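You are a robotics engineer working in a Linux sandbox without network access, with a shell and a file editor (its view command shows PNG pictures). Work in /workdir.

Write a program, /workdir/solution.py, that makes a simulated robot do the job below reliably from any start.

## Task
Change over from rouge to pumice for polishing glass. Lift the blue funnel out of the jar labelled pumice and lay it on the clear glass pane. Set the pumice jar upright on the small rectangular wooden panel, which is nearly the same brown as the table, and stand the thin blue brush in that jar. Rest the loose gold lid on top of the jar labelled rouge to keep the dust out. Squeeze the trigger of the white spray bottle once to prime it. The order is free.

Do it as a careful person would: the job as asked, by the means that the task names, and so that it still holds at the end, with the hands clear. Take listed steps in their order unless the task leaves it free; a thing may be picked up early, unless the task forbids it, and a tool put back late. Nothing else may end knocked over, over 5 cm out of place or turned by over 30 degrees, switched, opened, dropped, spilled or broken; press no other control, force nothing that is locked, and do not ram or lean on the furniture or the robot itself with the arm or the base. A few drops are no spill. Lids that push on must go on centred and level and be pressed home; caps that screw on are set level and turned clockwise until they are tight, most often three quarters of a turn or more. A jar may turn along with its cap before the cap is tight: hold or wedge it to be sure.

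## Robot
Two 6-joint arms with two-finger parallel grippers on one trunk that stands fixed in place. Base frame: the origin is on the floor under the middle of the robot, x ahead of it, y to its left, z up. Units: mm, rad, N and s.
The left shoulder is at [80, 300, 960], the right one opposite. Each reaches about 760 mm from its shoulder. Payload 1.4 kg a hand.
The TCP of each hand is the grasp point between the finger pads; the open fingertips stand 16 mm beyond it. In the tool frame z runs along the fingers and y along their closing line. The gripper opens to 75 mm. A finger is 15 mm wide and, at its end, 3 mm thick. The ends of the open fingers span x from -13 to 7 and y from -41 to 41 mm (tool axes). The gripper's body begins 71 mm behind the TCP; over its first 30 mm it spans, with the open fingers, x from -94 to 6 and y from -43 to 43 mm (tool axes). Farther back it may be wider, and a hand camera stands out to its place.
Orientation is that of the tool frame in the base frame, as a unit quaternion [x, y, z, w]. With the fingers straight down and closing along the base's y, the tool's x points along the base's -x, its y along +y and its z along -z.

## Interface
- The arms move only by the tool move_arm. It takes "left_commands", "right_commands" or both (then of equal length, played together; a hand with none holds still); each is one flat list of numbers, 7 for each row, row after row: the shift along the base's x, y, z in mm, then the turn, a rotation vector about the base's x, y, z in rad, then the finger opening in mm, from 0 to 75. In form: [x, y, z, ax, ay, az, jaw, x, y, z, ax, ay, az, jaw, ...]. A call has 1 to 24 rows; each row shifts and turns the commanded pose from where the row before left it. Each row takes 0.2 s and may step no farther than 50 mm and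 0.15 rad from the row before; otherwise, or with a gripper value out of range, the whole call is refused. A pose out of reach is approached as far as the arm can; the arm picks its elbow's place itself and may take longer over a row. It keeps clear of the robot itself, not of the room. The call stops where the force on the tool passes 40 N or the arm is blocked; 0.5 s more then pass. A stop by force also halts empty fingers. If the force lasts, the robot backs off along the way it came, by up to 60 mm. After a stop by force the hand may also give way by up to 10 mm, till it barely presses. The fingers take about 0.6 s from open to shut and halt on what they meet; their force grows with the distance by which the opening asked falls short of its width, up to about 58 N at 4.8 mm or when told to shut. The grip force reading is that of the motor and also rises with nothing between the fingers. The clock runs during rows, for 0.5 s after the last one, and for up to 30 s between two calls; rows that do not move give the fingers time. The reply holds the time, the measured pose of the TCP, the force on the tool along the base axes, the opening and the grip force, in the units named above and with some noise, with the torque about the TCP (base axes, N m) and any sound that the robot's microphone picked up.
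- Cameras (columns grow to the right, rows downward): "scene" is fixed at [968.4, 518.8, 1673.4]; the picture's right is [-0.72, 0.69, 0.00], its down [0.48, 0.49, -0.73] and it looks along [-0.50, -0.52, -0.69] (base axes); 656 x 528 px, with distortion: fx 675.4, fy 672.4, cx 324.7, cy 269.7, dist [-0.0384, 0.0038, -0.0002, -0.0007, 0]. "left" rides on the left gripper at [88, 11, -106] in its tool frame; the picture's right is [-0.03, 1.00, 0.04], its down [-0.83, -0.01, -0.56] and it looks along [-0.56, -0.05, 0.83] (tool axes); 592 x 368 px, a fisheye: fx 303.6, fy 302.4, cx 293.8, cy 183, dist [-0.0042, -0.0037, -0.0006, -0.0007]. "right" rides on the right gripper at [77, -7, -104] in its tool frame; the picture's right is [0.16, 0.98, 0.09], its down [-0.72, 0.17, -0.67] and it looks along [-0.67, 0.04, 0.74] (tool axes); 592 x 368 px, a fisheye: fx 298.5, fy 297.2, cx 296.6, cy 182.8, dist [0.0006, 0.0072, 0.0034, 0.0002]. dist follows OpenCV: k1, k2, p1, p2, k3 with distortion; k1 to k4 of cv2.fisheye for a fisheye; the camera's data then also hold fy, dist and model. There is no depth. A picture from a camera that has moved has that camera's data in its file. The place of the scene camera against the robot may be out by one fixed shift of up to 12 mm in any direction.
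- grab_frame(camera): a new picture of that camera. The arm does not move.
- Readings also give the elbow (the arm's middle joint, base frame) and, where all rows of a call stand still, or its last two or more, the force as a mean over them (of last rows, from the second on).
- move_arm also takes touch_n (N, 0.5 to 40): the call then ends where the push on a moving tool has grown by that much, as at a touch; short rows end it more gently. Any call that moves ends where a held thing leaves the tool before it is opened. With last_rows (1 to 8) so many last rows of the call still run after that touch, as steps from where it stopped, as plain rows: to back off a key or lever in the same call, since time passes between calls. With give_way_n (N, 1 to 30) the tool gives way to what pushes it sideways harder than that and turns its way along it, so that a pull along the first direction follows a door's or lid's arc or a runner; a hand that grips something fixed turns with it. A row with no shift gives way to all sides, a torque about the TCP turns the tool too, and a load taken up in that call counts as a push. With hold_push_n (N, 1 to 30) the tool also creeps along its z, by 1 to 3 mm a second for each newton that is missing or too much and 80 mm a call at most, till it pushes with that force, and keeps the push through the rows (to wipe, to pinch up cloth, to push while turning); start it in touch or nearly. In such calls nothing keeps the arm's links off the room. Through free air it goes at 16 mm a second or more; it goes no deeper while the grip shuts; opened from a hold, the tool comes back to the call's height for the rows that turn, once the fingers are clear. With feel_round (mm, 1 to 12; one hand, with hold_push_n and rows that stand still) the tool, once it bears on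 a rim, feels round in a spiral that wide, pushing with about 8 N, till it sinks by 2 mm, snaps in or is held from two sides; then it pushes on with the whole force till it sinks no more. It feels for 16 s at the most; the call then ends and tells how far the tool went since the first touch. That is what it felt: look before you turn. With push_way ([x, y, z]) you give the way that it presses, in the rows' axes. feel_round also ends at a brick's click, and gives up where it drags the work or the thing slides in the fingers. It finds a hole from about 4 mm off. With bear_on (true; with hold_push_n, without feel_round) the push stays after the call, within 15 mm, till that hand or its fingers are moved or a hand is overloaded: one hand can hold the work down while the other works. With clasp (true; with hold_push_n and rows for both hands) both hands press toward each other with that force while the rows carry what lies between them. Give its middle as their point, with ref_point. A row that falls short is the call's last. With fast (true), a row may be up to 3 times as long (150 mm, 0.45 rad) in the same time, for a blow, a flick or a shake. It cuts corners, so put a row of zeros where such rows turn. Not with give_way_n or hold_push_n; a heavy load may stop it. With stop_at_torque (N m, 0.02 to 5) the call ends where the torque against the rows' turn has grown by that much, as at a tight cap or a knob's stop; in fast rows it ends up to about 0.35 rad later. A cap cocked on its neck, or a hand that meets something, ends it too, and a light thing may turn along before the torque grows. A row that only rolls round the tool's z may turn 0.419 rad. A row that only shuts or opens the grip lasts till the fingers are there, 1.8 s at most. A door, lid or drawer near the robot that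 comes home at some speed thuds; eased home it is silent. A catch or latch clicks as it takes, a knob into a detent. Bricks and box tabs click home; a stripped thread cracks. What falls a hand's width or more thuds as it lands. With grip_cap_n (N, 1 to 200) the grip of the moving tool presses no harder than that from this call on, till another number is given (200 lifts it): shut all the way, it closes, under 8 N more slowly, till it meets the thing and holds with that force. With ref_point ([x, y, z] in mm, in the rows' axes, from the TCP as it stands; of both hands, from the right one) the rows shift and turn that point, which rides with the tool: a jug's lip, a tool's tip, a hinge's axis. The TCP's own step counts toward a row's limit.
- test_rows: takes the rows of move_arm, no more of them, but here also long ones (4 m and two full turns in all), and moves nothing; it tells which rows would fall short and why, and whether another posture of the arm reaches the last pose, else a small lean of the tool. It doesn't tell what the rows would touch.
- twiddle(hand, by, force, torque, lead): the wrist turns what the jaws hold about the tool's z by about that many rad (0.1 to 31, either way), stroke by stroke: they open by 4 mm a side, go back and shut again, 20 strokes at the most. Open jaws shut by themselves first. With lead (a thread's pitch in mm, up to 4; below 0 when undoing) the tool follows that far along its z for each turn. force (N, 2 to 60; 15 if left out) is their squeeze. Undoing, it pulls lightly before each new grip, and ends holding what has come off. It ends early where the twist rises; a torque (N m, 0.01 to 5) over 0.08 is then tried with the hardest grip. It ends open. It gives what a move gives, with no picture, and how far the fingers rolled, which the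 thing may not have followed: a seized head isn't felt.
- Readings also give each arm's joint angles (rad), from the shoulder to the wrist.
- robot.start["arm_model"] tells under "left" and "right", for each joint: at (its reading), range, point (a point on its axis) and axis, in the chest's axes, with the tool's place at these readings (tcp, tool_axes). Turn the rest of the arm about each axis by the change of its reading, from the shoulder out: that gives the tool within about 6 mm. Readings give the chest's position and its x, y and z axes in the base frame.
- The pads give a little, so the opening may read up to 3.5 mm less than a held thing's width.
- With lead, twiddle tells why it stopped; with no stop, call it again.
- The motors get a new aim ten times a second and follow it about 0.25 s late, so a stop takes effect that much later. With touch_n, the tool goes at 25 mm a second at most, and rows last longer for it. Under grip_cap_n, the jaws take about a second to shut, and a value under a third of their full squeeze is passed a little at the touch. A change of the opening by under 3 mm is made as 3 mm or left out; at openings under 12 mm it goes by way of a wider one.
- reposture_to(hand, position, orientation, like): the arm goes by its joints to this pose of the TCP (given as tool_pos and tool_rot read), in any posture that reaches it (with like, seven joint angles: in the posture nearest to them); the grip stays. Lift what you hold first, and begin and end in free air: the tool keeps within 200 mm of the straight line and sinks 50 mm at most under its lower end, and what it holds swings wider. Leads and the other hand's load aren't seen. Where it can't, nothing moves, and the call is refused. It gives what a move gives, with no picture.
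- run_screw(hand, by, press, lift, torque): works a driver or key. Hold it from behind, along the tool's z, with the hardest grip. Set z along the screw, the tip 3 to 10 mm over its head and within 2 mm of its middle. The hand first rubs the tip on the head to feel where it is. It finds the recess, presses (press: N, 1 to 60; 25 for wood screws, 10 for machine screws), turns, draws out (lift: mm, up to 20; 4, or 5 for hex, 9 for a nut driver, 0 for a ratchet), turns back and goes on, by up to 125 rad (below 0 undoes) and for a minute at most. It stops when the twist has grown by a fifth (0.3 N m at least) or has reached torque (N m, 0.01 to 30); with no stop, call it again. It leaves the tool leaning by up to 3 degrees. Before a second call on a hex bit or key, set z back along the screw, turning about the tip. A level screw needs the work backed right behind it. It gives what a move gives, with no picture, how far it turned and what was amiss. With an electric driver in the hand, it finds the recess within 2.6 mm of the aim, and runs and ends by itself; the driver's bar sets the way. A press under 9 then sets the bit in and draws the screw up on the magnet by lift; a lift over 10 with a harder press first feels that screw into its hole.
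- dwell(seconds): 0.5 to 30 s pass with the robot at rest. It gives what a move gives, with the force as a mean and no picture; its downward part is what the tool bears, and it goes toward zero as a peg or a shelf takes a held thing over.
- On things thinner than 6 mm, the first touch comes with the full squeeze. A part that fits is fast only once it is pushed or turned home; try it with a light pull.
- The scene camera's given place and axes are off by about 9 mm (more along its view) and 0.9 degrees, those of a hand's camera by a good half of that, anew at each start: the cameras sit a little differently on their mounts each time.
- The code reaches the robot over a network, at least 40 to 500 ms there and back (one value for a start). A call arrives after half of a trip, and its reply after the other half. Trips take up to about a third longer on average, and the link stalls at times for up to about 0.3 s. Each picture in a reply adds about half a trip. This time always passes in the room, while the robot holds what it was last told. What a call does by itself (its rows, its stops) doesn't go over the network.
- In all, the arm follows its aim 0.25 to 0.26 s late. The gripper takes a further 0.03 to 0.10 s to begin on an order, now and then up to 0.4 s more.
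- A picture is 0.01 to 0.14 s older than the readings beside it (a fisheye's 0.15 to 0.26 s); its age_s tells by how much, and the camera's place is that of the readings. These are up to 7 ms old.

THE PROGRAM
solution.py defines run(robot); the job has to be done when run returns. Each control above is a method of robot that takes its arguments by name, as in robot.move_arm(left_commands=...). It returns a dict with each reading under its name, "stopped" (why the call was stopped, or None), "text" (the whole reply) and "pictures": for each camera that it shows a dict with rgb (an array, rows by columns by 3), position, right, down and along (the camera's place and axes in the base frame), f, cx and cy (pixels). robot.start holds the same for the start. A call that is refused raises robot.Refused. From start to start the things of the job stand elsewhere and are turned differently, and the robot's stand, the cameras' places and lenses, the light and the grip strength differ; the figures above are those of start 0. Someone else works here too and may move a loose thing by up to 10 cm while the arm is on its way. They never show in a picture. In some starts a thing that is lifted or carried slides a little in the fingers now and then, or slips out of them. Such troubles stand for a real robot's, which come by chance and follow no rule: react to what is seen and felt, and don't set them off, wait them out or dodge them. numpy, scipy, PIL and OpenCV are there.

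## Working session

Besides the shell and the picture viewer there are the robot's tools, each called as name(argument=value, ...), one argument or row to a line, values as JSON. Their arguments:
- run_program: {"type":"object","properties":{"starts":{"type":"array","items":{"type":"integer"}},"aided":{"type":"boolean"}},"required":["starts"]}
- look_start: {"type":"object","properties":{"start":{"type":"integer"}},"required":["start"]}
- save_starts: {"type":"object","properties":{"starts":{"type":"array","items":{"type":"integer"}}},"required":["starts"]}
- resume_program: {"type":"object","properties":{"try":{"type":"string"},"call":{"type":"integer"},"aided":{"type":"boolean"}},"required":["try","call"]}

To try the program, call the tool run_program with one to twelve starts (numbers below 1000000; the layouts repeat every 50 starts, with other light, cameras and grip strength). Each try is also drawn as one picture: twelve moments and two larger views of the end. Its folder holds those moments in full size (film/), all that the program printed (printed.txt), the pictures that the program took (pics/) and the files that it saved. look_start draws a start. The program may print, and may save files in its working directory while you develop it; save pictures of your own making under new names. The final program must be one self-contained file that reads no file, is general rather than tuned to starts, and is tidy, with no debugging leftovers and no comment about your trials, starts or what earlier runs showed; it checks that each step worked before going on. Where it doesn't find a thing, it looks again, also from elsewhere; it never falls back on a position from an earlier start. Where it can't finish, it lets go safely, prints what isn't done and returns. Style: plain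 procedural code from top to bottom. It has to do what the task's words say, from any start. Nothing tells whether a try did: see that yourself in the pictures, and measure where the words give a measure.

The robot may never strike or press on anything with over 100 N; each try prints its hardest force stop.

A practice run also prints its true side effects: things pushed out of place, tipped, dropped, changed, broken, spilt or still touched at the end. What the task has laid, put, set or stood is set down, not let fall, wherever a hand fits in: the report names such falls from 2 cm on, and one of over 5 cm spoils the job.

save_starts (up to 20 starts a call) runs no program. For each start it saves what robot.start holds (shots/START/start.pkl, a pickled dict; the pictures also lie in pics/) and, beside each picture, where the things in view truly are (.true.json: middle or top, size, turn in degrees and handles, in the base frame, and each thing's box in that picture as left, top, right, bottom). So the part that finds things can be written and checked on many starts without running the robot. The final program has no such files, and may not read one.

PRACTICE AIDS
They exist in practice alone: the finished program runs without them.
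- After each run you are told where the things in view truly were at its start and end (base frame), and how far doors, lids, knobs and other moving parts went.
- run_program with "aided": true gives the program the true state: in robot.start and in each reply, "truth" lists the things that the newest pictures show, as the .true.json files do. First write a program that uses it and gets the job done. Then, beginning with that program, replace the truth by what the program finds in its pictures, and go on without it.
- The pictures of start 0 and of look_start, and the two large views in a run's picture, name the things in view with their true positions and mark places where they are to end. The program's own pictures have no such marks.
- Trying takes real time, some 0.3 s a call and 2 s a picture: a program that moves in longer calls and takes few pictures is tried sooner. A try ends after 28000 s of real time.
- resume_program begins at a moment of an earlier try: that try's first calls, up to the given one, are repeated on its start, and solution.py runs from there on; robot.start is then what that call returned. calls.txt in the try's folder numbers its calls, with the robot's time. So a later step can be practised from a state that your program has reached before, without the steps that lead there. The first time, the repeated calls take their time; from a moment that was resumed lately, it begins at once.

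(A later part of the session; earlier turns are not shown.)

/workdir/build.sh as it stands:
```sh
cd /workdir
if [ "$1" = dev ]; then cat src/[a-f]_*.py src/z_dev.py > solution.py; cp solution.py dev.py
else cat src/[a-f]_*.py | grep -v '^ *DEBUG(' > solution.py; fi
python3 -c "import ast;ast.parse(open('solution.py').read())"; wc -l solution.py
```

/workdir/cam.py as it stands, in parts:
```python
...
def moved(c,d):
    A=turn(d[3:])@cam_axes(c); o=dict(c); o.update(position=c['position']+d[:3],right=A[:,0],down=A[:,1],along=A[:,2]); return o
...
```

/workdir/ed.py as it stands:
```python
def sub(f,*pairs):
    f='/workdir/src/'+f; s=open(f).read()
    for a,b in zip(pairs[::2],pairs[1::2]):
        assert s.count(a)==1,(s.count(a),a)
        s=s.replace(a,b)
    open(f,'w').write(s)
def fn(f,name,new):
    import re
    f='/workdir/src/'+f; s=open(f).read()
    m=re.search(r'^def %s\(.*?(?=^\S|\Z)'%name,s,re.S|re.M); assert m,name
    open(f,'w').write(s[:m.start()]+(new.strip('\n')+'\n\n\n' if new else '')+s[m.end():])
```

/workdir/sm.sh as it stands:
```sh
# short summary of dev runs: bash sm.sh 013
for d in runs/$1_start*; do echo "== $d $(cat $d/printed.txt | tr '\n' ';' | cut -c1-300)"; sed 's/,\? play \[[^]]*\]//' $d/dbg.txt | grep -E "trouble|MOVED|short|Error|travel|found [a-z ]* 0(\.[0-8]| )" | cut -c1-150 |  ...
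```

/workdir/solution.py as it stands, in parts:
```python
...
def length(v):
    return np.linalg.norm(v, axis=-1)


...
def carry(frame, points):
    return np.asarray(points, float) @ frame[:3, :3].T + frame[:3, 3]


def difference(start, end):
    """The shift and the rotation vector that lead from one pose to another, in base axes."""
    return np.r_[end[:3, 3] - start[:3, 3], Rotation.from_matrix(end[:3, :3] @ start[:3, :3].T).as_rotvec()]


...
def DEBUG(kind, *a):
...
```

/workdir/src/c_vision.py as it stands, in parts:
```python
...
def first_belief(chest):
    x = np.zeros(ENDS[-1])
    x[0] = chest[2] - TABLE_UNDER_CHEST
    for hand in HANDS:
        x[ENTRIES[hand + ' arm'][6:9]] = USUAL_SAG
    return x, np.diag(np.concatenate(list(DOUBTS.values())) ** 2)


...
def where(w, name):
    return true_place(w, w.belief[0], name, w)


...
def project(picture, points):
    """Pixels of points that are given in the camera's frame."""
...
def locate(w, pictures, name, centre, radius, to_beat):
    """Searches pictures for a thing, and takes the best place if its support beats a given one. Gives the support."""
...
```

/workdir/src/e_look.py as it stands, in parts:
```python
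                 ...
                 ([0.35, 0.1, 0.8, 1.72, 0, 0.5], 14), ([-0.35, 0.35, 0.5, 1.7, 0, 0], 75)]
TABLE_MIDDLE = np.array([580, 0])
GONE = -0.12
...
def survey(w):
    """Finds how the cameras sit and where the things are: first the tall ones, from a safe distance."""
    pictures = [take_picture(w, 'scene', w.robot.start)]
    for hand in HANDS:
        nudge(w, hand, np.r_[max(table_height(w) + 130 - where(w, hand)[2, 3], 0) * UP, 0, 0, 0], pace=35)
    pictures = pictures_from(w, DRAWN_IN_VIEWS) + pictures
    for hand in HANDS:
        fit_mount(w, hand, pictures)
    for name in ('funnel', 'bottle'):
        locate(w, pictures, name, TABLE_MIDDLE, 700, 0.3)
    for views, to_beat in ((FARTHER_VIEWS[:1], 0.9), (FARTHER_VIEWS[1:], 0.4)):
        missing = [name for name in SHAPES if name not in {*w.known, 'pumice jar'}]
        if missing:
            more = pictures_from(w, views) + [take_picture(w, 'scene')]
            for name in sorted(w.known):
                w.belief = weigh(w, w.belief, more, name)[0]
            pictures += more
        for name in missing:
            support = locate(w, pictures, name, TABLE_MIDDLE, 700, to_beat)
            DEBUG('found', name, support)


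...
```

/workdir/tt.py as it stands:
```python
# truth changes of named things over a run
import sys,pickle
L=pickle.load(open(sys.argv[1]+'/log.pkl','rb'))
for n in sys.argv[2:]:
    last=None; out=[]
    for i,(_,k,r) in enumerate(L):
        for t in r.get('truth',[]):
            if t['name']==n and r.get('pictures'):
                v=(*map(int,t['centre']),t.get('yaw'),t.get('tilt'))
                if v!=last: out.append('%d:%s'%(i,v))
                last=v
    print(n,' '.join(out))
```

run_program(
  starts=[109,117,118,120,121,124,125,126],
  aided=true,
)

```text
start 109: the program ran to its end; ended at 296 s after 201 calls; force stops 0; side effects: none; picture: runs/024_start109/film.png
truly, at the start (base frame, mm): spray bottle trigger middle [515.0, -196.0, 1105.0], turned to -0.0 degrees (shut 0.0, open 20.0); funnel middle [541.0, 29.0, 968.0], turned -93.0 degrees; spare glass pane middle [726.0, 51.0, 882.0], turned -43.0 degrees; jar of pumice middle [542.0, 39.0, 919.0], turned -93.0 degrees; spare floor panel middle [610.0, 229.0, 885.0], turned -58.0 degrees; art brush middle [432.0, 172.0, 885.0], turned 83.0 degrees; lid middle [414.0, -228.0, 887.0], turned -58.0 degrees; jar of rouge middle [438.0, -148.0, 919.0], turned 18.0 degrees; spray bottle middle [498.0, -228.0, 1015.0], turned -118.0 degrees; rubber stamp middle [563.0, -382.0, 919.0], turned -99.0 degrees; spares drawer middle [570.0, 448.0, 741.0], slid to 0.0 (shut 0.0, open 330.0); cloth drawer middle [543.0, -91.0, 741.0], slid to 0.0 (shut 0.0, open 330.0); open tin of wax middle [490.0, 602.0, 890.0], turned -93.0 degrees; sponge middle [681.0, -208.0, 896.0]; index card middle [706.0, -430.0, 881.0], turned -93.0 degrees; brass title plate middle [695.0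, 512.0, 882.0], turned -96.0 degrees
truly, at the end (base frame, mm): spray bottle trigger middle [511.0, -195.0, 1105.0], turned to -0.0 degrees (shut 0.0, open 20.0); funnel middle [728.0, 40.0, 947.0], turned -86.0 degrees; spare glass pane middle [726.0, 51.0, 882.0], turned -43.0 degrees; jar of pumice middle [613.0, 229.0, 929.0], turned -72.0 degrees; spare floor panel middle [610.0, 229.0, 885.0], turned -58.0 degrees; art brush middle [638.0, 225.0, 996.0], turned 172.0 degrees; lid middle [438.0, -149.0, 957.0], turned -48.0 degrees; jar of rouge middle [438.0, -149.0, 919.0], turned 18.0 degrees; spray bottle middle [496.0, -229.0, 1015.0], turned -114.0 degrees; open tin of wax middle [490.0, 602.0, 890.0], turned -93.0 degrees; rubber stamp middle [563.0, -382.0, 919.0], turned -99.0 degrees
truly, parts that move: spray bottle trigger turns from 0 (shut) to 20 (open) degrees: -0 at the start, -0 to 20 on the way, -0 at the end; spares drawer slides from 0 (shut) to 330 (open) mm: 0 at the start, 0 to 0 on the way, 0 at the end; cloth drawer slides from 0 (shut) to 330 (open) mm: 0 at the start, 0 to 0 on the way, 0 at the end; model lamp switch turns from 0 (shut) to 48 (open) degrees: 48 at the start, 48 to 48 on the way, 48 at the end; zero button slides from 0 (shut) to 4 (open) mm: -0 at the start, -0 to -0 on the way, -0 at the end; speed dial turns from 0 (shut) to 90 (open) degrees: 0 at the start, 0 to 0 on the way, 0 at the end; stop button slides from 0 (shut) to 4 (open) mm: -0 at the start, -0 to -0 on the way, -0 at the end; start button slides from 0 (shut) to 4 (open) mm: -0 at the start, -0 to -0 on the way, -0 at the end

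start 117: the program ran to its end; ended at 316 s after 213 calls; force stops 0; side effects: none; picture: runs/024_start117/film.png
truly, at the start (base frame, mm): spray bottle trigger middle [645.0, -110.0, 1102.0], turned to -0.0 degrees (shut 0.0, open 20.0); funnel middle [601.0, 86.0, 966.0], turned -91.0 degrees; spare glass pane middle [762.0, 199.0, 880.0], turned 110.0 degrees; jar of pumice middle [602.0, 95.0, 916.0], turned -91.0 degrees; spare floor panel middle [597.0, 410.0, 882.0], turned -88.0 degrees; art brush middle [499.0, 209.0, 882.0], turned -6.0 degrees; lid middle [472.0, -176.0, 885.0], turned -50.0 degrees; jar of rouge middle [431.0, -45.0, 916.0], turned -3.0 degrees; spares drawer middle [617.0, 505.0, 738.0], slid to 0.0 (shut 0.0, open 330.0); spray bottle middle [632.0, -144.0, 1012.0], turned -112.0 degrees; open tin of wax middle [532.0, 657.0, 887.0], turned -91.0 degrees; rubber stamp middle [708.0, -346.0, 916.0], turned -94.0 degrees; cloth drawer middle [607.0, -35.0, 738.0], slid to 0.0 (shut 0.0, open 330.0); brass title plate middle [740.0, 573.0, 880.0], turned -94.0 degrees; paint brush middle [822.0, 455.0, 885.0], turned -117.0 degrees
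truly, at the end (base frame, mm): spray bottle trigger middle [647.0, -108.0, 1102.0], turned to -0.0 degrees (shut 0.0, open 20.0); funnel middle [765.0, 187.0, 945.0], turned -78.0 degrees; spare glass pane middle [762.0, 199.0, 880.0], turned 110.0 degrees; jar of pumice middle [602.0, 412.0, 926.0], turned -59.0 degrees; spare floor panel middle [597.0, 410.0, 882.0], turned -88.0 degrees; art brush middle [628.0, 416.0, 993.0], turned 12.0 degrees; lid middle [430.0, -45.0, 954.0], turned -32.0 degrees; jar of rouge middle [430.0, -45.0, 916.0], turned -3.0 degrees; open tin of wax middle [532.0, 657.0, 887.0], turned -91.0 degrees
truly, parts that move: spray bottle trigger turns from 0 (shut) to 20 (open) degrees: -0 at the start, -0 to 20 on the way, -0 at the end; spares drawer slides from 0 (shut) to 330 (open) mm: 0 at the start, 0 to 0 on the way, 0 at the end; cloth drawer slides from 0 (shut) to 330 (open) mm: 0 at the start, 0 to 0 on the way, 0 at the end; stop button slides from 0 (shut) to 4 (open) mm: -0 at the start, -0 to -0 on the way, -0 at the end; speed dial turns from 0 (shut) to 90 (open) degrees: 0 at the start, 0 to 0 on the way, 0 at the end; zero button slides from 0 (shut) to 4 (open) mm: -0 at the start, -0 to -0 on the way, -0 at the end; start button slides from 0 (shut) to 4 (open) mm: -0 at the start, -0 to -0 on the way, -0 at the end; mains switch turns from 0 (shut) to 48 (open) degrees: 48 at the start, 48 to 48 on the way, 48 at the end

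start 118: the program ran to its end; ended at 283 s after 189 calls; force stops 0; side effects: none; picture: runs/024_start118/film.png
truly, at the start (base frame, mm): spray bottle trigger middle [619.0, -109.0, 1111.0], turned to -0.0 degrees (shut 0.0, open 20.0); funnel middle [578.0, 77.0, 974.0], turned -91.0 degrees; spare glass pane middle [752.0, 211.0, 888.0], turned 62.0 degrees; jar of pumice middle [578.0, 87.0, 924.0], turned -91.0 degrees; spare floor panel middle [570.0, 269.0, 890.0], turned 99.0 degrees; art brush middle [462.0, 313.0, 890.0], turned 82.0 degrees; lid middle [467.0, -193.0, 893.0], turned -37.0 degrees; jar of rouge middle [435.0, -59.0, 924.0], turned 25.0 degrees; spray bottle middle [618.0, -146.0, 1020.0], turned -92.0 degrees; spares drawer middle [591.0, 496.0, 746.0], slid to 0.0 (shut 0.0, open 330.0); rubber stamp middle [699.0, -279.0, 924.0], turned -131.0 degrees; open tin of wax middle [506.0, 648.0, 895.0], turned -91.0 degrees; cloth drawer middle [584.0, -44.0, 746.0], slid to 0.0 (shut 0.0, open 330.0)
truly, at the end (base frame, mm): spray bottle trigger middle [618.0, -110.0, 1111.0], turned to -0.0 degrees (shut 0.0, open 20.0); funnel middle [753.0, 201.0, 953.0], turned -77.0 degrees; spare glass pane middle [752.0, 211.0, 888.0], turned 62.0 degrees; jar of pumice middle [576.0, 271.0, 934.0], turned -72.0 degrees; spare floor panel middle [570.0, 269.0, 890.0], turned 99.0 degrees; art brush middle [600.0, 268.0, 1001.0], turned 178.0 degrees; lid middle [432.0, -61.0, 962.0], turned -18.0 degrees; jar of rouge middle [432.0, -61.0, 924.0], turned 25.0 degrees; open tin of wax middle [506.0, 648.0, 895.0], turned -91.0 degrees
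truly, parts that move: spray bottle trigger turns from 0 (shut) to 20 (open) degrees: -0 at the start, -0 to 20 on the way, -0 at the end; spares drawer slides from 0 (shut) to 330 (open) mm: 0 at the start, 0 to 0 on the way, 0 at the end; cloth drawer slides from 0 (shut) to 330 (open) mm: 0 at the start, 0 to 0 on the way, 0 at the end; model lamp switch turns from 0 (shut) to 48 (open) degrees: 48 at the start, 48 to 48 on the way, 48 at the end; zero button slides from 0 (shut) to 4 (open) mm: -0 at the start, -0 to -0 on the way, -0 at the end; stop button slides from 0 (shut) to 4 (open) mm: -0 at the start, -0 to -0 on the way, -0 at the end; speed dial turns from 0 (shut) to 90 (open) degrees: 0 at the start, 0 to 0 on the way, 0 at the end; start button slides from 0 (shut) to 4 (open) mm: -0 at the start, -0 to -0 on the way, -0 at the end

start 120: the program ran to its end; ended at 294 s after 198 calls; force stops 0; side effects: none; picture: runs/024_start120/film.png
truly, at the start (base frame, mm): spray bottle trigger middle [520.0, -201.0, 1103.0], turned to -0.0 degrees (shut 0.0, open 20.0); funnel middle [557.0, 34.0, 967.0], turned -93.0 degrees; spare glass pane middle [731.0, 79.0, 881.0], turned 2.0 degrees; jar of pumice middle [558.0, 44.0, 917.0], turned -93.0 degrees; spare floor panel middle [628.0, 281.0, 883.0], turned 153.0 degrees; art brush middle [414.0, 150.0, 883.0], turned 115.0 degrees; lid middle [434.0, -222.0, 886.0], turned -139.0 degrees; jar of rouge middle [419.0, -121.0, 917.0], turned -73.0 degrees; spray bottle middle [524.0, -238.0, 1013.0], turned -85.0 degrees; rubber stamp middle [640.0, -325.0, 917.0], turned -90.0 degrees; spares drawer middle [589.0, 453.0, 739.0], slid to 0.0 (shut 0.0, open 330.0);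 cloth drawer middle [559.0, -86.0, 739.0], slid to 0.0 (shut 0.0, open 330.0); open tin of wax middle [510.0, 608.0, 888.0], turned -93.0 degrees; sponge middle [713.0, -171.0, 894.0]; index card middle [720.0, -426.0, 879.0], turned -93.0 degrees
truly, at the end (base frame, mm): spray bottle trigger middle [520.0, -200.0, 1103.0], turned to -0.0 degrees (shut 0.0, open 20.0); funnel middle [733.0, 67.0, 946.0], turned -88.0 degrees; spare glass pane middle [731.0, 79.0, 881.0], turned 2.0 degrees; jar of pumice middle [631.0, 280.0, 927.0], turned -69.0 degrees; spare floor panel middle [628.0, 281.0, 883.0], turned 153.0 degrees; art brush middle [656.0, 277.0, 994.0], turned 175.0 degrees; lid middle [418.0, -122.0, 955.0], turned -136.0 degrees; jar of rouge middle [418.0, -122.0, 917.0], turned -73.0 degrees; spray bottle middle [523.0, -236.0, 1013.0], turned -85.0 degrees; open tin of wax middle [510.0, 608.0, 888.0], turned -93.0 degrees
truly, parts that move: spray bottle trigger turns from 0 (shut) to 20 (open) degrees: -0 at the start, -0 to 20 on the way, -0 at the end; spares drawer slides from 0 (shut) to 330 (open) mm: 0 at the start, 0 to 0 on the way, 0 at the end; cloth drawer slides from 0 (shut) to 330 (open) mm: 0 at the start, 0 to 0 on the way, 0 at the end; model lamp switch turns from 0 (shut) to 48 (open) degrees: 48 at the start, 48 to 48 on the way, 48 at the end; zero button slides from 0 (shut) to 4 (open) mm: -0 at the start, -0 to -0 on the way, -0 at the end; speed dial turns from 0 (shut) to 90 (open) degrees: 0 at the start, 0 to 0 on the way, 0 at the end; stop button slides from 0 (shut) to 4 (open) mm: -0 at the start, -0 to -0 on the way, -0 at the end; start button slides from 0 (shut) to 4 (open) mm: -0 at the start, -0 to -0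 on the way, -0 at the end

start 121: the program ran to its end; ended at 335 s after 202 calls; force stops 0; side effects: none; picture: runs/024_start121/film.png
truly, at the start (base frame, mm): spray bottle trigger middle [526.0, -196.0, 1096.0], turned to -0.0 degrees (shut 0.0, open 20.0); funnel middle [537.0, 99.0, 959.0], turned -92.0 degrees; spare glass pane middle [725.0, 172.0, 873.0], turned -159.0 degrees; jar of pumice middle [537.0, 109.0, 909.0], turned -92.0 degrees; spare floor panel middle [526.0, 380.0, 875.0], turned 146.0 degrees; art brush middle [388.0, 215.0, 875.0], turned 107.0 degrees; lid middle [405.0, -173.0, 878.0], turned -135.0 degrees; jar of rouge middle [434.0, -22.0, 909.0], turned 33.0 degrees; spray bottle middle [534.0, -232.0, 1005.0], turned -79.0 degrees; rubber stamp middle [625.0, -233.0, 909.0], turned -131.0 degrees; spares drawer middle [559.0, 518.0, 731.0], slid to 0.0 (shut 0.0, open 330.0); cloth drawer middle [541.0, -21.0, 731.0], slid to 0.0 (shut 0.0, open 330.0); open tin of wax middle [476.0, 671.0, 880.0], turned -92.0 degrees; index card middle [710.0, -357.0, 872.0], turned -92.0 degrees; sponge middle [640.0, -40.0, 887.0]; paint brush middle [746.0, 413.0, 879.0], turned -112.0 degrees
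truly, at the end (base frame, mm): spray bottle trigger middle [526.0, -195.0, 1096.0], turned to -0.0 degrees (shut 0.0, open 20.0); funnel middle [730.0, 159.0, 938.0], turned -82.0 degrees; spare glass pane middle [725.0, 172.0, 873.0], turned -159.0 degrees; jar of pumice middle [530.0, 381.0, 919.0], turned -61.0 degrees; spare floor panel middle [526.0, 381.0, 875.0], turned 146.0 degrees; art brush middle [554.0, 387.0, 986.0], turned -169.0 degrees; lid middle [433.0, -22.0, 947.0], turned -119.0 degrees; jar of rouge middle [433.0, -22.0, 909.0], turned 33.0 degrees; spray bottle middle [533.0, -231.0, 1005.0], turned -79.0 degrees; open tin of wax middle [476.0, 671.0, 880.0], turned -92.0 degrees
truly, parts that move: spray bottle trigger turns from 0 (shut) to 20 (open) degrees: -0 at the start, -0 to 20 on the way, -0 at the end; spares drawer slides from 0 (shut) to 330 (open) mm: 0 at the start, 0 to 0 on the way, 0 at the end; cloth drawer slides from 0 (shut) to 330 (open) mm: 0 at the start, 0 to 0 on the way, 0 at the end; model lamp switch turns from 0 (shut) to 48 (open) degrees: 48 at the start, 48 to 48 on the way, 48 at the end; zero button slides from 0 (shut) to 4 (open) mm: -0 at the start, -0 to -0 on the way, -0 at the end; speed dial turns from 0 (shut) to 90 (open) degrees: 0 at the start, 0 to 0 on the way, 0 at the end; stop button slides from 0 (shut) to 4 (open) mm: -0 at the start, -0 to -0 on the way, -0 at the end; start button slides from 0 (shut) to 4 (open) mm: -0 at the start, -0 to -0 on the way, -0 at the end

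start 124: the program ran to its end; ended at 300 s after 201 calls; force stops 0; side effects: none; picture: runs/024_start124/film.png
truly, at the start (base frame, mm): spray bottle trigger middle [684.0, -133.0, 1105.0], turned to -0.0 degrees (shut 0.0, open 20.0); funnel middle [620.0, 107.0, 968.0], turned -84.0 degrees; spare glass pane middle [756.0, 127.0, 882.0], turned -158.0 degrees; jar of pumice middle [619.0, 117.0, 919.0], turned -84.0 degrees; spare floor panel middle [710.0, 290.0, 885.0], turned 60.0 degrees; art brush middle [528.0, 365.0, 885.0], turned -67.0 degrees; lid middle [531.0, -182.0, 887.0], turned -32.0 degrees; jar of rouge middle [476.0, 12.0, 919.0], turned 129.0 degrees; spray bottle middle [691.0, -169.0, 1015.0], turned -78.0 degrees; rubber stamp middle [760.0, -228.0, 919.0], turned -99.0 degrees; spares drawer middle [581.0, 525.0, 741.0], slid to 0.0 (shut 0.0, open 330.0); open tin of wax middle [478.0, 664.0, 890.0], turned -84.0 degrees; cloth drawer middle [641.0, -12.0, 741.0], slid to 0.0 (shut 0.0, open 330.0)
truly, at the end (base frame, mm): spray bottle trigger middle [683.0, -135.0, 1105.0], turned to -0.0 degrees (shut 0.0, open 20.0); funnel middle [756.0, 113.0, 947.0], turned -92.0 degrees; spare glass pane middle [756.0, 127.0, 882.0], turned -158.0 degrees; jar of pumice middle [708.0, 291.0, 929.0], turned -66.0 degrees; spare floor panel middle [710.0, 290.0, 885.0], turned 60.0 degrees; art brush middle [733.0, 290.0, 996.0], turned 179.0 degrees; lid middle [475.0, 11.0, 957.0], turned -10.0 degrees; jar of rouge middle [475.0, 11.0, 919.0], turned 129.0 degrees; open tin of wax middle [478.0, 664.0, 890.0], turned -84.0 degrees
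truly, parts that move: spray bottle trigger turns from 0 (shut) to 20 (open) degrees: -0 at the start, -0 to 20 on the way, -0 at the end; spares drawer slides from 0 (shut) to 330 (open) mm: 0 at the start, 0 to 0 on the way, 0 at the end; cloth drawer slides from 0 (shut) to 330 (open) mm: 0 at the start, 0 to 0 on the way, 0 at the end; stop button slides from 0 (shut) to 4 (open) mm: -0 at the start, -0 to -0 on the way, -0 at the end; speed dial turns from 0 (shut) to 90 (open) degrees: 0 at the start, 0 to 0 on the way, 0 at the end; zero button slides from 0 (shut) to 4 (open) mm: -0 at the start, -0 to -0 on the way, -0 at the end; start button slides from 0 (shut) to 4 (open) mm: -0 at the start, -0 to -0 on the way, -0 at the end; mains switch turns from 0 (shut) to 48 (open) degrees: 48 at the start, 48 to 48 on the way, 48 at the end

start 125: the program ran to its end; ended at 574 s after 347 calls; force stops 0; side effects: none; picture: runs/024_start125/film.png
truly, at the start (base frame, mm): spray bottle trigger middle [556.0, -224.0, 1100.0], turned to -0.0 degrees (shut 0.0, open 20.0); funnel middle [584.0, 47.0, 963.0], turned -94.0 degrees; spare glass pane middle [746.0, 22.0, 877.0], turned 112.0 degrees; jar of pumice middle [584.0, 57.0, 914.0], turned -94.0 degrees; spare floor panel middle [659.0, 228.0, 880.0], turned 47.0 degrees; art brush middle [446.0, 295.0, 880.0], turned 75.0 degrees; lid middle [431.0, -217.0, 882.0], turned -58.0 degrees; jar of rouge middle [447.0, 13.0, 914.0], turned 90.0 degrees; spray bottle middle [554.0, -261.0, 1010.0], turned -94.0 degrees; rubber stamp middle [645.0, -311.0, 914.0], turned -39.0 degrees; spares drawer middle [622.0, 465.0, 736.0], slid to 0.0 (shut 0.0, open 330.0); cloth drawer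 middle [583.0, -74.0, 736.0], slid to 0.0 (shut 0.0, open 330.0); open tin of wax middle [546.0, 621.0, 885.0], turned -94.0 degrees; sponge middle [706.0, -189.0, 891.0]; index card middle [738.0, -416.0, 876.0], turned -94.0 degrees
truly, at the end (base frame, mm): spray bottle trigger middle [556.0, -224.0, 1100.0], turned to -0.0 degrees (shut 0.0, open 20.0); funnel middle [743.0, 9.0, 942.0], turned -103.0 degrees; spare glass pane middle [746.0, 22.0, 877.0], turned 112.0 degrees; jar of pumice middle [662.0, 227.0, 924.0], turned -52.0 degrees; spare floor panel middle [659.0, 228.0, 880.0], turned 47.0 degrees; art brush middle [687.0, 221.0, 991.0], turned 167.0 degrees; lid middle [445.0, 14.0, 952.0], turned -32.0 degrees; jar of rouge middle [445.0, 14.0, 914.0], turned 89.0 degrees; spray bottle middle [553.0, -261.0, 1010.0], turned -94.0 degrees; open tin of wax middle [546.0, 621.0, 885.0], turned -94.0 degrees
truly, parts that move: spray bottle trigger turns from 0 (shut) to 20 (open) degrees: -0 at the start, -0 to 20 on the way, -0 at the end; spares drawer slides from 0 (shut) to 330 (open) mm: 0 at the start, 0 to 0 on the way, 0 at the end; cloth drawer slides from 0 (shut) to 330 (open) mm: 0 at the start, 0 to 0 on the way, 0 at the end; model lamp switch turns from 0 (shut) to 48 (open) degrees: 48 at the start, 48 to 48 on the way, 48 at the end; zero button slides from 0 (shut) to 4 (open) mm: -0 at the start, -0 to -0 on the way, -0 at the end; speed dial turns from 0 (shut) to 90 (open) degrees: 0 at the start, 0 to 0 on the way, 0 at the end; stop button slides from 0 (shut) to 4 (open) mm: -0 at the start, -0 to -0 on the way, -0 at the end; start button slides from 0 (shut) to 4 (open) mm: -0 at the start, -0 to -0 on the way, -0 at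 the end
the left arm stopped: stopped in row 6 (left hand): the held thing left the tool; the commanded pose is now the measured one
the left arm stopped: stopped in row 7 (left hand): the held thing left the tool; the commanded pose is now the measured one

start 126: the program ran to its end; ended at 296 s after 183 calls; force stops 0; side effects: none; picture: runs/024_start126/film.png
truly, at the start (base frame, mm): spray bottle trigger middle [586.0, -47.0, 1114.0], turned to -0.0 degrees (shut 0.0, open 20.0); funnel middle [567.0, 124.0, 977.0], turned -83.0 degrees; spare glass pane middle [717.0, 184.0, 891.0], turned -179.0 degrees; jar of pumice middle [566.0, 134.0, 928.0], turned -83.0 degrees; spare floor panel middle [597.0, 375.0, 894.0], turned 102.0 degrees; art brush middle [423.0, 290.0, 893.0], turned -116.0 degrees; lid middle [487.0, -149.0, 896.0], turned -36.0 degrees; jar of rouge middle [478.0, -13.0, 928.0], turned 110.0 degrees; rubber stamp middle [656.0, -249.0, 928.0], turned -45.0 degrees; spares drawer middle [525.0, 542.0, 750.0], slid to 0.0 (shut 0.0, open 330.0); spray bottle middle [588.0, -84.0, 1023.0], turned -88.0 degrees; open tin of wax middle [420.0, 680.0, 899.0], turned -83.0 degrees; cloth drawer middle [589.0, 5.0, 750.0], slid to 0.0 (shut 0.0, open 330.0)
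truly, at the end (base frame, mm): spray bottle trigger middle [587.0, -43.0, 1114.0], turned to -0.0 degrees (shut 0.0, open 20.0); funnel middle [721.0, 175.0, 956.0], turned -79.0 degrees; spare glass pane middle [717.0, 184.0, 891.0], turned -179.0 degrees; jar of pumice middle [601.0, 376.0, 938.0], turned -61.0 degrees; spare floor panel middle [597.0, 375.0, 894.0], turned 102.0 degrees; art brush middle [626.0, 377.0, 1005.0], turned -172.0 degrees; lid middle [478.0, -13.0, 966.0], turned -19.0 degrees; jar of rouge middle [478.0, -13.0, 928.0], turned 110.0 degrees; open tin of wax middle [420.0, 680.0, 899.0], turned -83.0 degrees
truly, parts that move: spray bottle trigger turns from 0 (shut) to 20 (open) degrees: -0 at the start, -0 to 20 on the way, -0 at the end; spares drawer slides from 0 (shut) to 330 (open) mm: 0 at the start, 0 to 0 on the way, 0 at the end; cloth drawer slides from 0 (shut) to 330 (open) mm: 0 at the start, 0 to 0 on the way, 0 at the end; stop button slides from 0 (shut) to 4 (open) mm: -0 at the start, -0 to -0 on the way, -0 at the end; speed dial turns from 0 (shut) to 90 (open) degrees: 0 at the start, 0 to 0 on the way, 0 at the end; zero button slides from 0 (shut) to 4 (open) mm: -0 at the start, -0 to -0 on the way, -0 at the end; start button slides from 0 (shut) to 4 (open) mm: -0 at the start, -0 to -0 on the way, -0 at the end; mains switch turns from 0 (shut) to 48 (open) degrees: 48 at the start, 48 to 48 on the way, 48 at the end
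```

```bash
cd /workdir; bash sm.sh 024 12 | grep -v "saw BRUSH" | cut -c1-170; for n in funnel "jar of pumice" "art brush"; do python3 tt.py runs/024_start125 "$n" | cut -c1-500; done
```

```text
== runs/024_start109 
lid 1.30; bottle 52.20; funnel -0.87; pumice -0.99; brush 1.38; cpu 138.20; ease 10
== runs/024_start117 
lid 1.38; bottle 50.80; funnel 1.76; pumice 0.15; brush 0.35; cpu 138.93; ease 11
== runs/024_start118 
lid 0.88; bottle 51.50; funnel 0.58; pumice 0.34; brush 1.33; cpu 132.92; ease 10
== runs/024_start120 
lid 1.31; bottle 50.40; funnel -0.49; pumice -0.95; brush 1.24; cpu 143.13; ease 13
== runs/024_start121 
lid 0.05; bottle 49.70; funnel 0.16; pumice -1.41; brush 0.83; cpu 140.87; ease 11
== runs/024_start124 
lid 1.15; bottle 52.40; funnel 0.81; pumice -0.10; brush 0.92; cpu 136.98; ease 9
== runs/024_start125 the left arm stopped: stopped in row 6 (left hand): the held thing left the tool; the commanded pose is now the measured one;the left arm stopped: st
183 trouble the left arm stopped: stopped in row 6 (left hand): the held thing left the tool; the commanded pose is now the measured one
191 found pumice jar 0 [630.4 153.4 0.00]
220 trouble the left arm stopped: stopped in row 7 (left hand): the held thing left the tool; the commanded pose is now the measured one
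228 found pumice jar 0 [656.1 230.2 0.00]
lid -0.26; bottle 50.10; funnel 0.92; pumice 0.01; brush -0.38; cpu 236.72; ease 36
== runs/024_start126 
lid 0.61; bottle 49.80; funnel -1.37; pumice -0.26; brush 1.33; cpu 133.97; ease 10
funnel 0:(584, 47, 963, -94.0, 1) 149:(738, 10, 967, -103.0, 2) 172:(743, 9, 942, -103.0, 0)
jar of pumice 0:(584, 57, 914, -94.0, 0) 189:(600, 100, 914, -102.0, 0) 226:(581, 85, 903, 115.0, 90) 268:(523, 233, 903, 146.0, 90) 286:(652, 228, 950, -52.0, 3) 290:(658, 227, 945, -52.0, 1) 304:(663, 227, 924, -52.0, 0) 336:(662, 227, 924, -52.0, 0)
art brush 0:(446, 295, 880, 75.0, 0) 324:(685, 222, 1098, 168.0, 79) 325:(685, 222, 1098, 169.0, 79) 336:(670, 226, 1000, 168.0, 81) 342:(687, 221, 991, 167.0, 68)
```

```bash
cd /workdir && bash build.sh && awk 'length>120{print FILENAME": "FNR": "length": "$0}' solution.py; grep -n -i -E "debug|truth|trial|start [0-9]|pickle|open\(" solution.py; python3 -m pyflakes solution.py 2>&1 | head; python3 -m pycodestyle --max-line-length=120 solution.py 2>&1 | head; cat > lint.py <<'E'
import ast,re,collections
s=open('solution.py').read(); t=ast.parse(s)
loads=collections.Counter(n.id for n in ast.walk(t) if isinstance(n,ast.Name) and isinstance(n.ctx,ast.Load))
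for n in t.body:
    if isinstance(n,ast.FunctionDef):
        if not loads[n.name]: print('unused function',n.name)
        l={m.id for m in ast.walk(n) if isinstance(m,ast.Name) and isinstance(m.ctx,ast.Load)}
        st={m.id for m in ast.walk(n) if isinstance(m,ast.Name) and isinstance(m.ctx,ast.Store)}|{a.arg for a in n.args.args}
        if st-l-{'_'}: print('unused in',n.name,st-l-{'_'})
    elif isinstance(n,ast.Assign):
        for m in ast.walk(n.targets[0]):
            if isinstance(m,ast.Name) and not loads[m.id]: print('unused global',m.id)
for m in re.finditer(r'\n{4,}|[ \t]+\n|\n\n\Z',s): print('blank at',s[:m.start()].count('\n')+1)
for m in re.finditer(r'[^\n]\n\n?def ',s): print('few blanks at',s[:m.start()].count('\n')+1, s[:m.start()].split('\n')[-1][:30])
E
python3 lint.py
```

```text
1486 solution.py
solution.py: 232: 122: # The play changes with each move, so every recent picture keeps its own. A belief pairs all entries and their covariance.
solution.py: 435: 123:     pixels, along, out = project(picture, carry(view, edges[:, :3] + np.array([0 * outward, edges[:, 3:6], outward]) / 10))
solution.py: 440: 121:     return SimpleNamespace(points=edges[clear, :3], pixels=pixels[clear], normals=normals[clear], weights=weights[clear],
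solution.py: 818: 122:     if length(difference(where(w, hand), target) * [1, 1, 1, 150, 150, 150]) < 20 and opening in (None, w.openings[hand]):
solution.py: 1141: 121:     """Brings the open fingers round a thing, looking on the way. Gives the tool pose, or None if the thing has moved."""
solution.py: 1381: 121: STEPS = {'lid': 'rest the lid on the rouge jar', 'bottle': 'squeeze the trigger', 'funnel': 'lay the funnel on the pane',
solution.py: 1456: 121:     w = SimpleNamespace(robot=robot, belief=first_belief(chest), joints={}, gaps={}, known=set(), held={}, handled=set(),
python3.13: No module named pyflakes
python3.13: No module named pycodestyle
unused in survey {'support'}
unused function run
blank at 1485
few blanks at 18 # ----------------------------
few blanks at 61 # Joints are: yaw, shoulder (f
few blanks at 357 # ----------------------------
few blanks at 1339 # ----------------------------
```

```bash
cd /workdir && python3 - <<'E'
from ed import *
sub('c_vision.py',"""# The play changes with each move, so every recent picture keeps its own. A belief pairs all entries and their covariance.
""","""# The play changes with each move, so every recent picture keeps its own.
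# A belief pairs all entries with their covariance. w holds the belief, the robot and all else that changes.
""")
sub('c_vision.py',"""    pixels, along, out = project(picture, carry(view, edges[:, :3] + np.array([0 * outward, edges[:, 3:6], outward]) / 10))
""","""    probes = edges[:, :3] + np.array([0 * outward, edges[:, 3:6], outward]) / 10
    pixels, along, out = project(picture, carry(view, probes))
""")
sub('c_vision.py',"""    return SimpleNamespace(points=edges[clear, :3], pixels=pixels[clear], normals=normals[clear], weights=weights[clear],
                           kinds=np.where(folds, edges[:, 13], edges[:, 12]).astype(int)[clear],
                           share=weights[clear].sum() / (weights.sum() + 1e-9))
""","""    kinds = np.where(folds, edges[:, 13], edges[:, 12]).astype(int)
    return SimpleNamespace(points=edges[clear, :3], pixels=pixels[clear], normals=normals[clear], kinds=kinds[clear],
                           weights=weights[clear], share=weights[clear].sum() / (weights.sum() + 1e-9))
""")
sub('d_motion.py',"""    if length(difference(where(w, hand), target) * [1, 1, 1, 150, 150, 150]) < 20 and opening in (None, w.openings[hand]):
""","""    close = length(difference(where(w, hand), target) * [1, 1, 1, 150, 150, 150]) < 20
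    if close and opening in (None, w.openings[hand]):
""")
sub('f_job.py',"Gives the tool pose, or None if the thing has moved.","Gives the tool pose, or None if it has moved.")
sub('f_job.py',"""STEPS = {'lid': 'rest the lid on the rouge jar', 'bottle': 'squeeze the trigger', 'funnel': 'lay the funnel on the pane',
         'pumice jar': 'set the pumice jar on the panel', 'brush': 'stand the brush in the pumice jar'}
""","""STEPS = {'lid': 'rest the lid on the rouge jar',
         'bottle': 'squeeze the trigger',
         'funnel': 'lay the funnel on the pane',
         'pumice jar': 'set the pumice jar on the panel',
         'brush': 'stand the brush in the pumice jar'}
""")
sub('f_job.py',"""    w = SimpleNamespace(robot=robot, belief=first_belief(chest), joints={}, gaps={}, known=set(), held={}, handled=set(),
                        lost=set(), ground=[], taken_at={}, way_out={}, relay=None, primed=False, pictures_taken=0,
""","""    w = SimpleNamespace(robot=robot, belief=first_belief(chest), joints={}, gaps={}, pictures_taken=0,
                        known=set(), held={}, handled=set(), lost=set(), primed=False,
                        ground=[], taken_at={}, way_out={}, relay=None,
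""")
sub('e_look.py',"""            support = locate(w, pictures, name, TABLE_MIDDLE, 700, to_beat)
            DEBUG('found', name, support)
""","""            locate(w, pictures, name, TABLE_MIDDLE, 700, to_beat)
            DEBUG('found', name, int(name in w.known))
""")
f='/workdir/src/f_job.py'; s=open(f).read().rstrip('\n')+'\n'; open(f,'w').write(s)
f='/workdir/src/e_look.py'; s=open(f).read()
s=s.replace("TABLE_MIDDLE = np.array([580, 0])","EVERYWHERE = (580, 0), 700  # the centre and the radius of all that the arms can reach").replace("TABLE_MIDDLE, 700","*EVERYWHERE"); open(f,'w').write(s)
E
bash build.sh dev; bash build.sh; awk 'length>120{print FNR": "$0}' solution.py; python3 lint.py; grep -n "EVERYWHERE\|TABLE_MIDDLE" solution.py; grep -n "centre" solution.py | sed -n 1,30p | grep -v picture.centre | cut -c1-150; grep -n '#' solution.py | cut -c1-140
```

```text
1577 solution.py
1491 solution.py
unused function run
few blanks at 18 # ----------------------------
few blanks at 61 # Joints are: yaw, shoulder (f
few blanks at 358 # ----------------------------
few blanks at 1342 # ----------------------------
851:EVERYWHERE = (580, 0), 700  # the centre and the radius of all that the arms can reach
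892:        locate(w, pictures, name, *EVERYWHERE, 0.3)
901:            locate(w, pictures, name, *EVERYWHERE, to_beat)
939:    for views, *area, to_beat in (((), last_place, 220, 0.45), (DRAWN_IN_VIEWS, *EVERYWHERE, 0.7),
940:                                  (FARTHER_VIEWS, *EVERYWHERE, 0.4)):
376:                           centre=np.float32([data['cx'], data['cy']]), last=np.array(rgb.shape[1::-1]) - 1,
486:    centres = line.pixels[:, None] + line.normals[:, None] * steps[:, None]
487:    values = sum(cv2.remap(picture.channels, np.float32(centres + side * across), None, cv2.INTER_LINEAR,
518:    centre = np.kron(np.eye(3), np.r_[line.points.mean(0), 1])
520:    cov = centre @ view_cov @ centre.T + np.eye(3) * (1.5 + 0.003 * length(middle)) ** 2
576:def candidates(w, picture, name, rest, centre, radius):
577:    """The few places round a centre at which a thing, resting in a given way, best matches one picture."""
582:        spot = np.r_[centre[:2], 0] + tile
602:def rests(w, name, centre, radius):
603:    """The ways in which a thing may rest, each with the centre and the radius of the area where it may do so."""
605:        return [(FIRST_RESTS.get(name, pose()), centre, radius)]
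606:    return ([(rest, centre, radius) for rest in LOOSE_RESTS[name]]
628:def locate(w, pictures, name, centre, radius, to_beat):
632:    for picture, (rest, *area) in product(pictures, rests(w, name, centre, radius)):
851:EVERYWHERE = (580, 0), 700  # the centre and the radius of all that the arms can reach
960:# seat before it is lowered; aim: how well it has to be centred there; off: how far aside, how high and how
18:# ---------------------------------------------------------------- geometry
60:# ---------------------------------------------------------------- the arms
61:# Joints are: yaw, shoulder (from upright), elbow (from straight), wrist pitch, swing and roll.
121:# ---------------------------------------------------------------- the shapes
122:# A kind of edge is told by how the picture changes from outside to inside, and by the colour inside.
123:# Columns 0 to 3 weigh the change: of light either way, to more light, to green from red, to blue from green.
124:# Columns 4 to 6 weigh the same two tints inside, plus a constant. Column 7 is how well the shape is known.
197:    # Only the ends of the handle and the ferrule tell where the brush lies along its length, so they count manifold.
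229:# ---------------------------------------------------------------- the estimate
230:# A thing has ten entries: its place, a small turn, its size and its nominal turn. They count from the table top,
231:# or from the tool while it is held. An arm's play has seven: the slack in its yaw, and a shift and a turn of the tool.
232:# The play changes with each move, so every recent picture keeps its own.
233:# A belief pairs all entries with their covariance. w holds the belief, the robot and all else that changes.
358:# ---------------------------------------------------------------- pictures
507:    # The last four columns are errors of this one sighting: a shift of the thing and a swelling of its outline.
648:# ---------------------------------------------------------------- moving
846:# ---------------------------------------------------------------- looking
851:EVERYWHERE = (580, 0), 700  # the centre and the radius of all that the arms can reach
957:# ---------------------------------------------------------------- picking and placing
958:# opening and width: the fingers' gap before and in the grip; force: of the grip; standoff: where the hand looks from;
959:# lift: how far the thing is raised; goal: what it goes on or in; seat: its height there; hover: its height over the
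960:# seat before it is lowered; aim: how well it has to be centred there; off: how far aside, how high and how
961:# slanted its lower end may come to rest.
975:# Where along its axis a lying thing may be gripped, and the step by which the grip may be turned about that axis.
1342:# ---------------------------------------------------------------- the trigger
1382:# ---------------------------------------------------------------- the job
```

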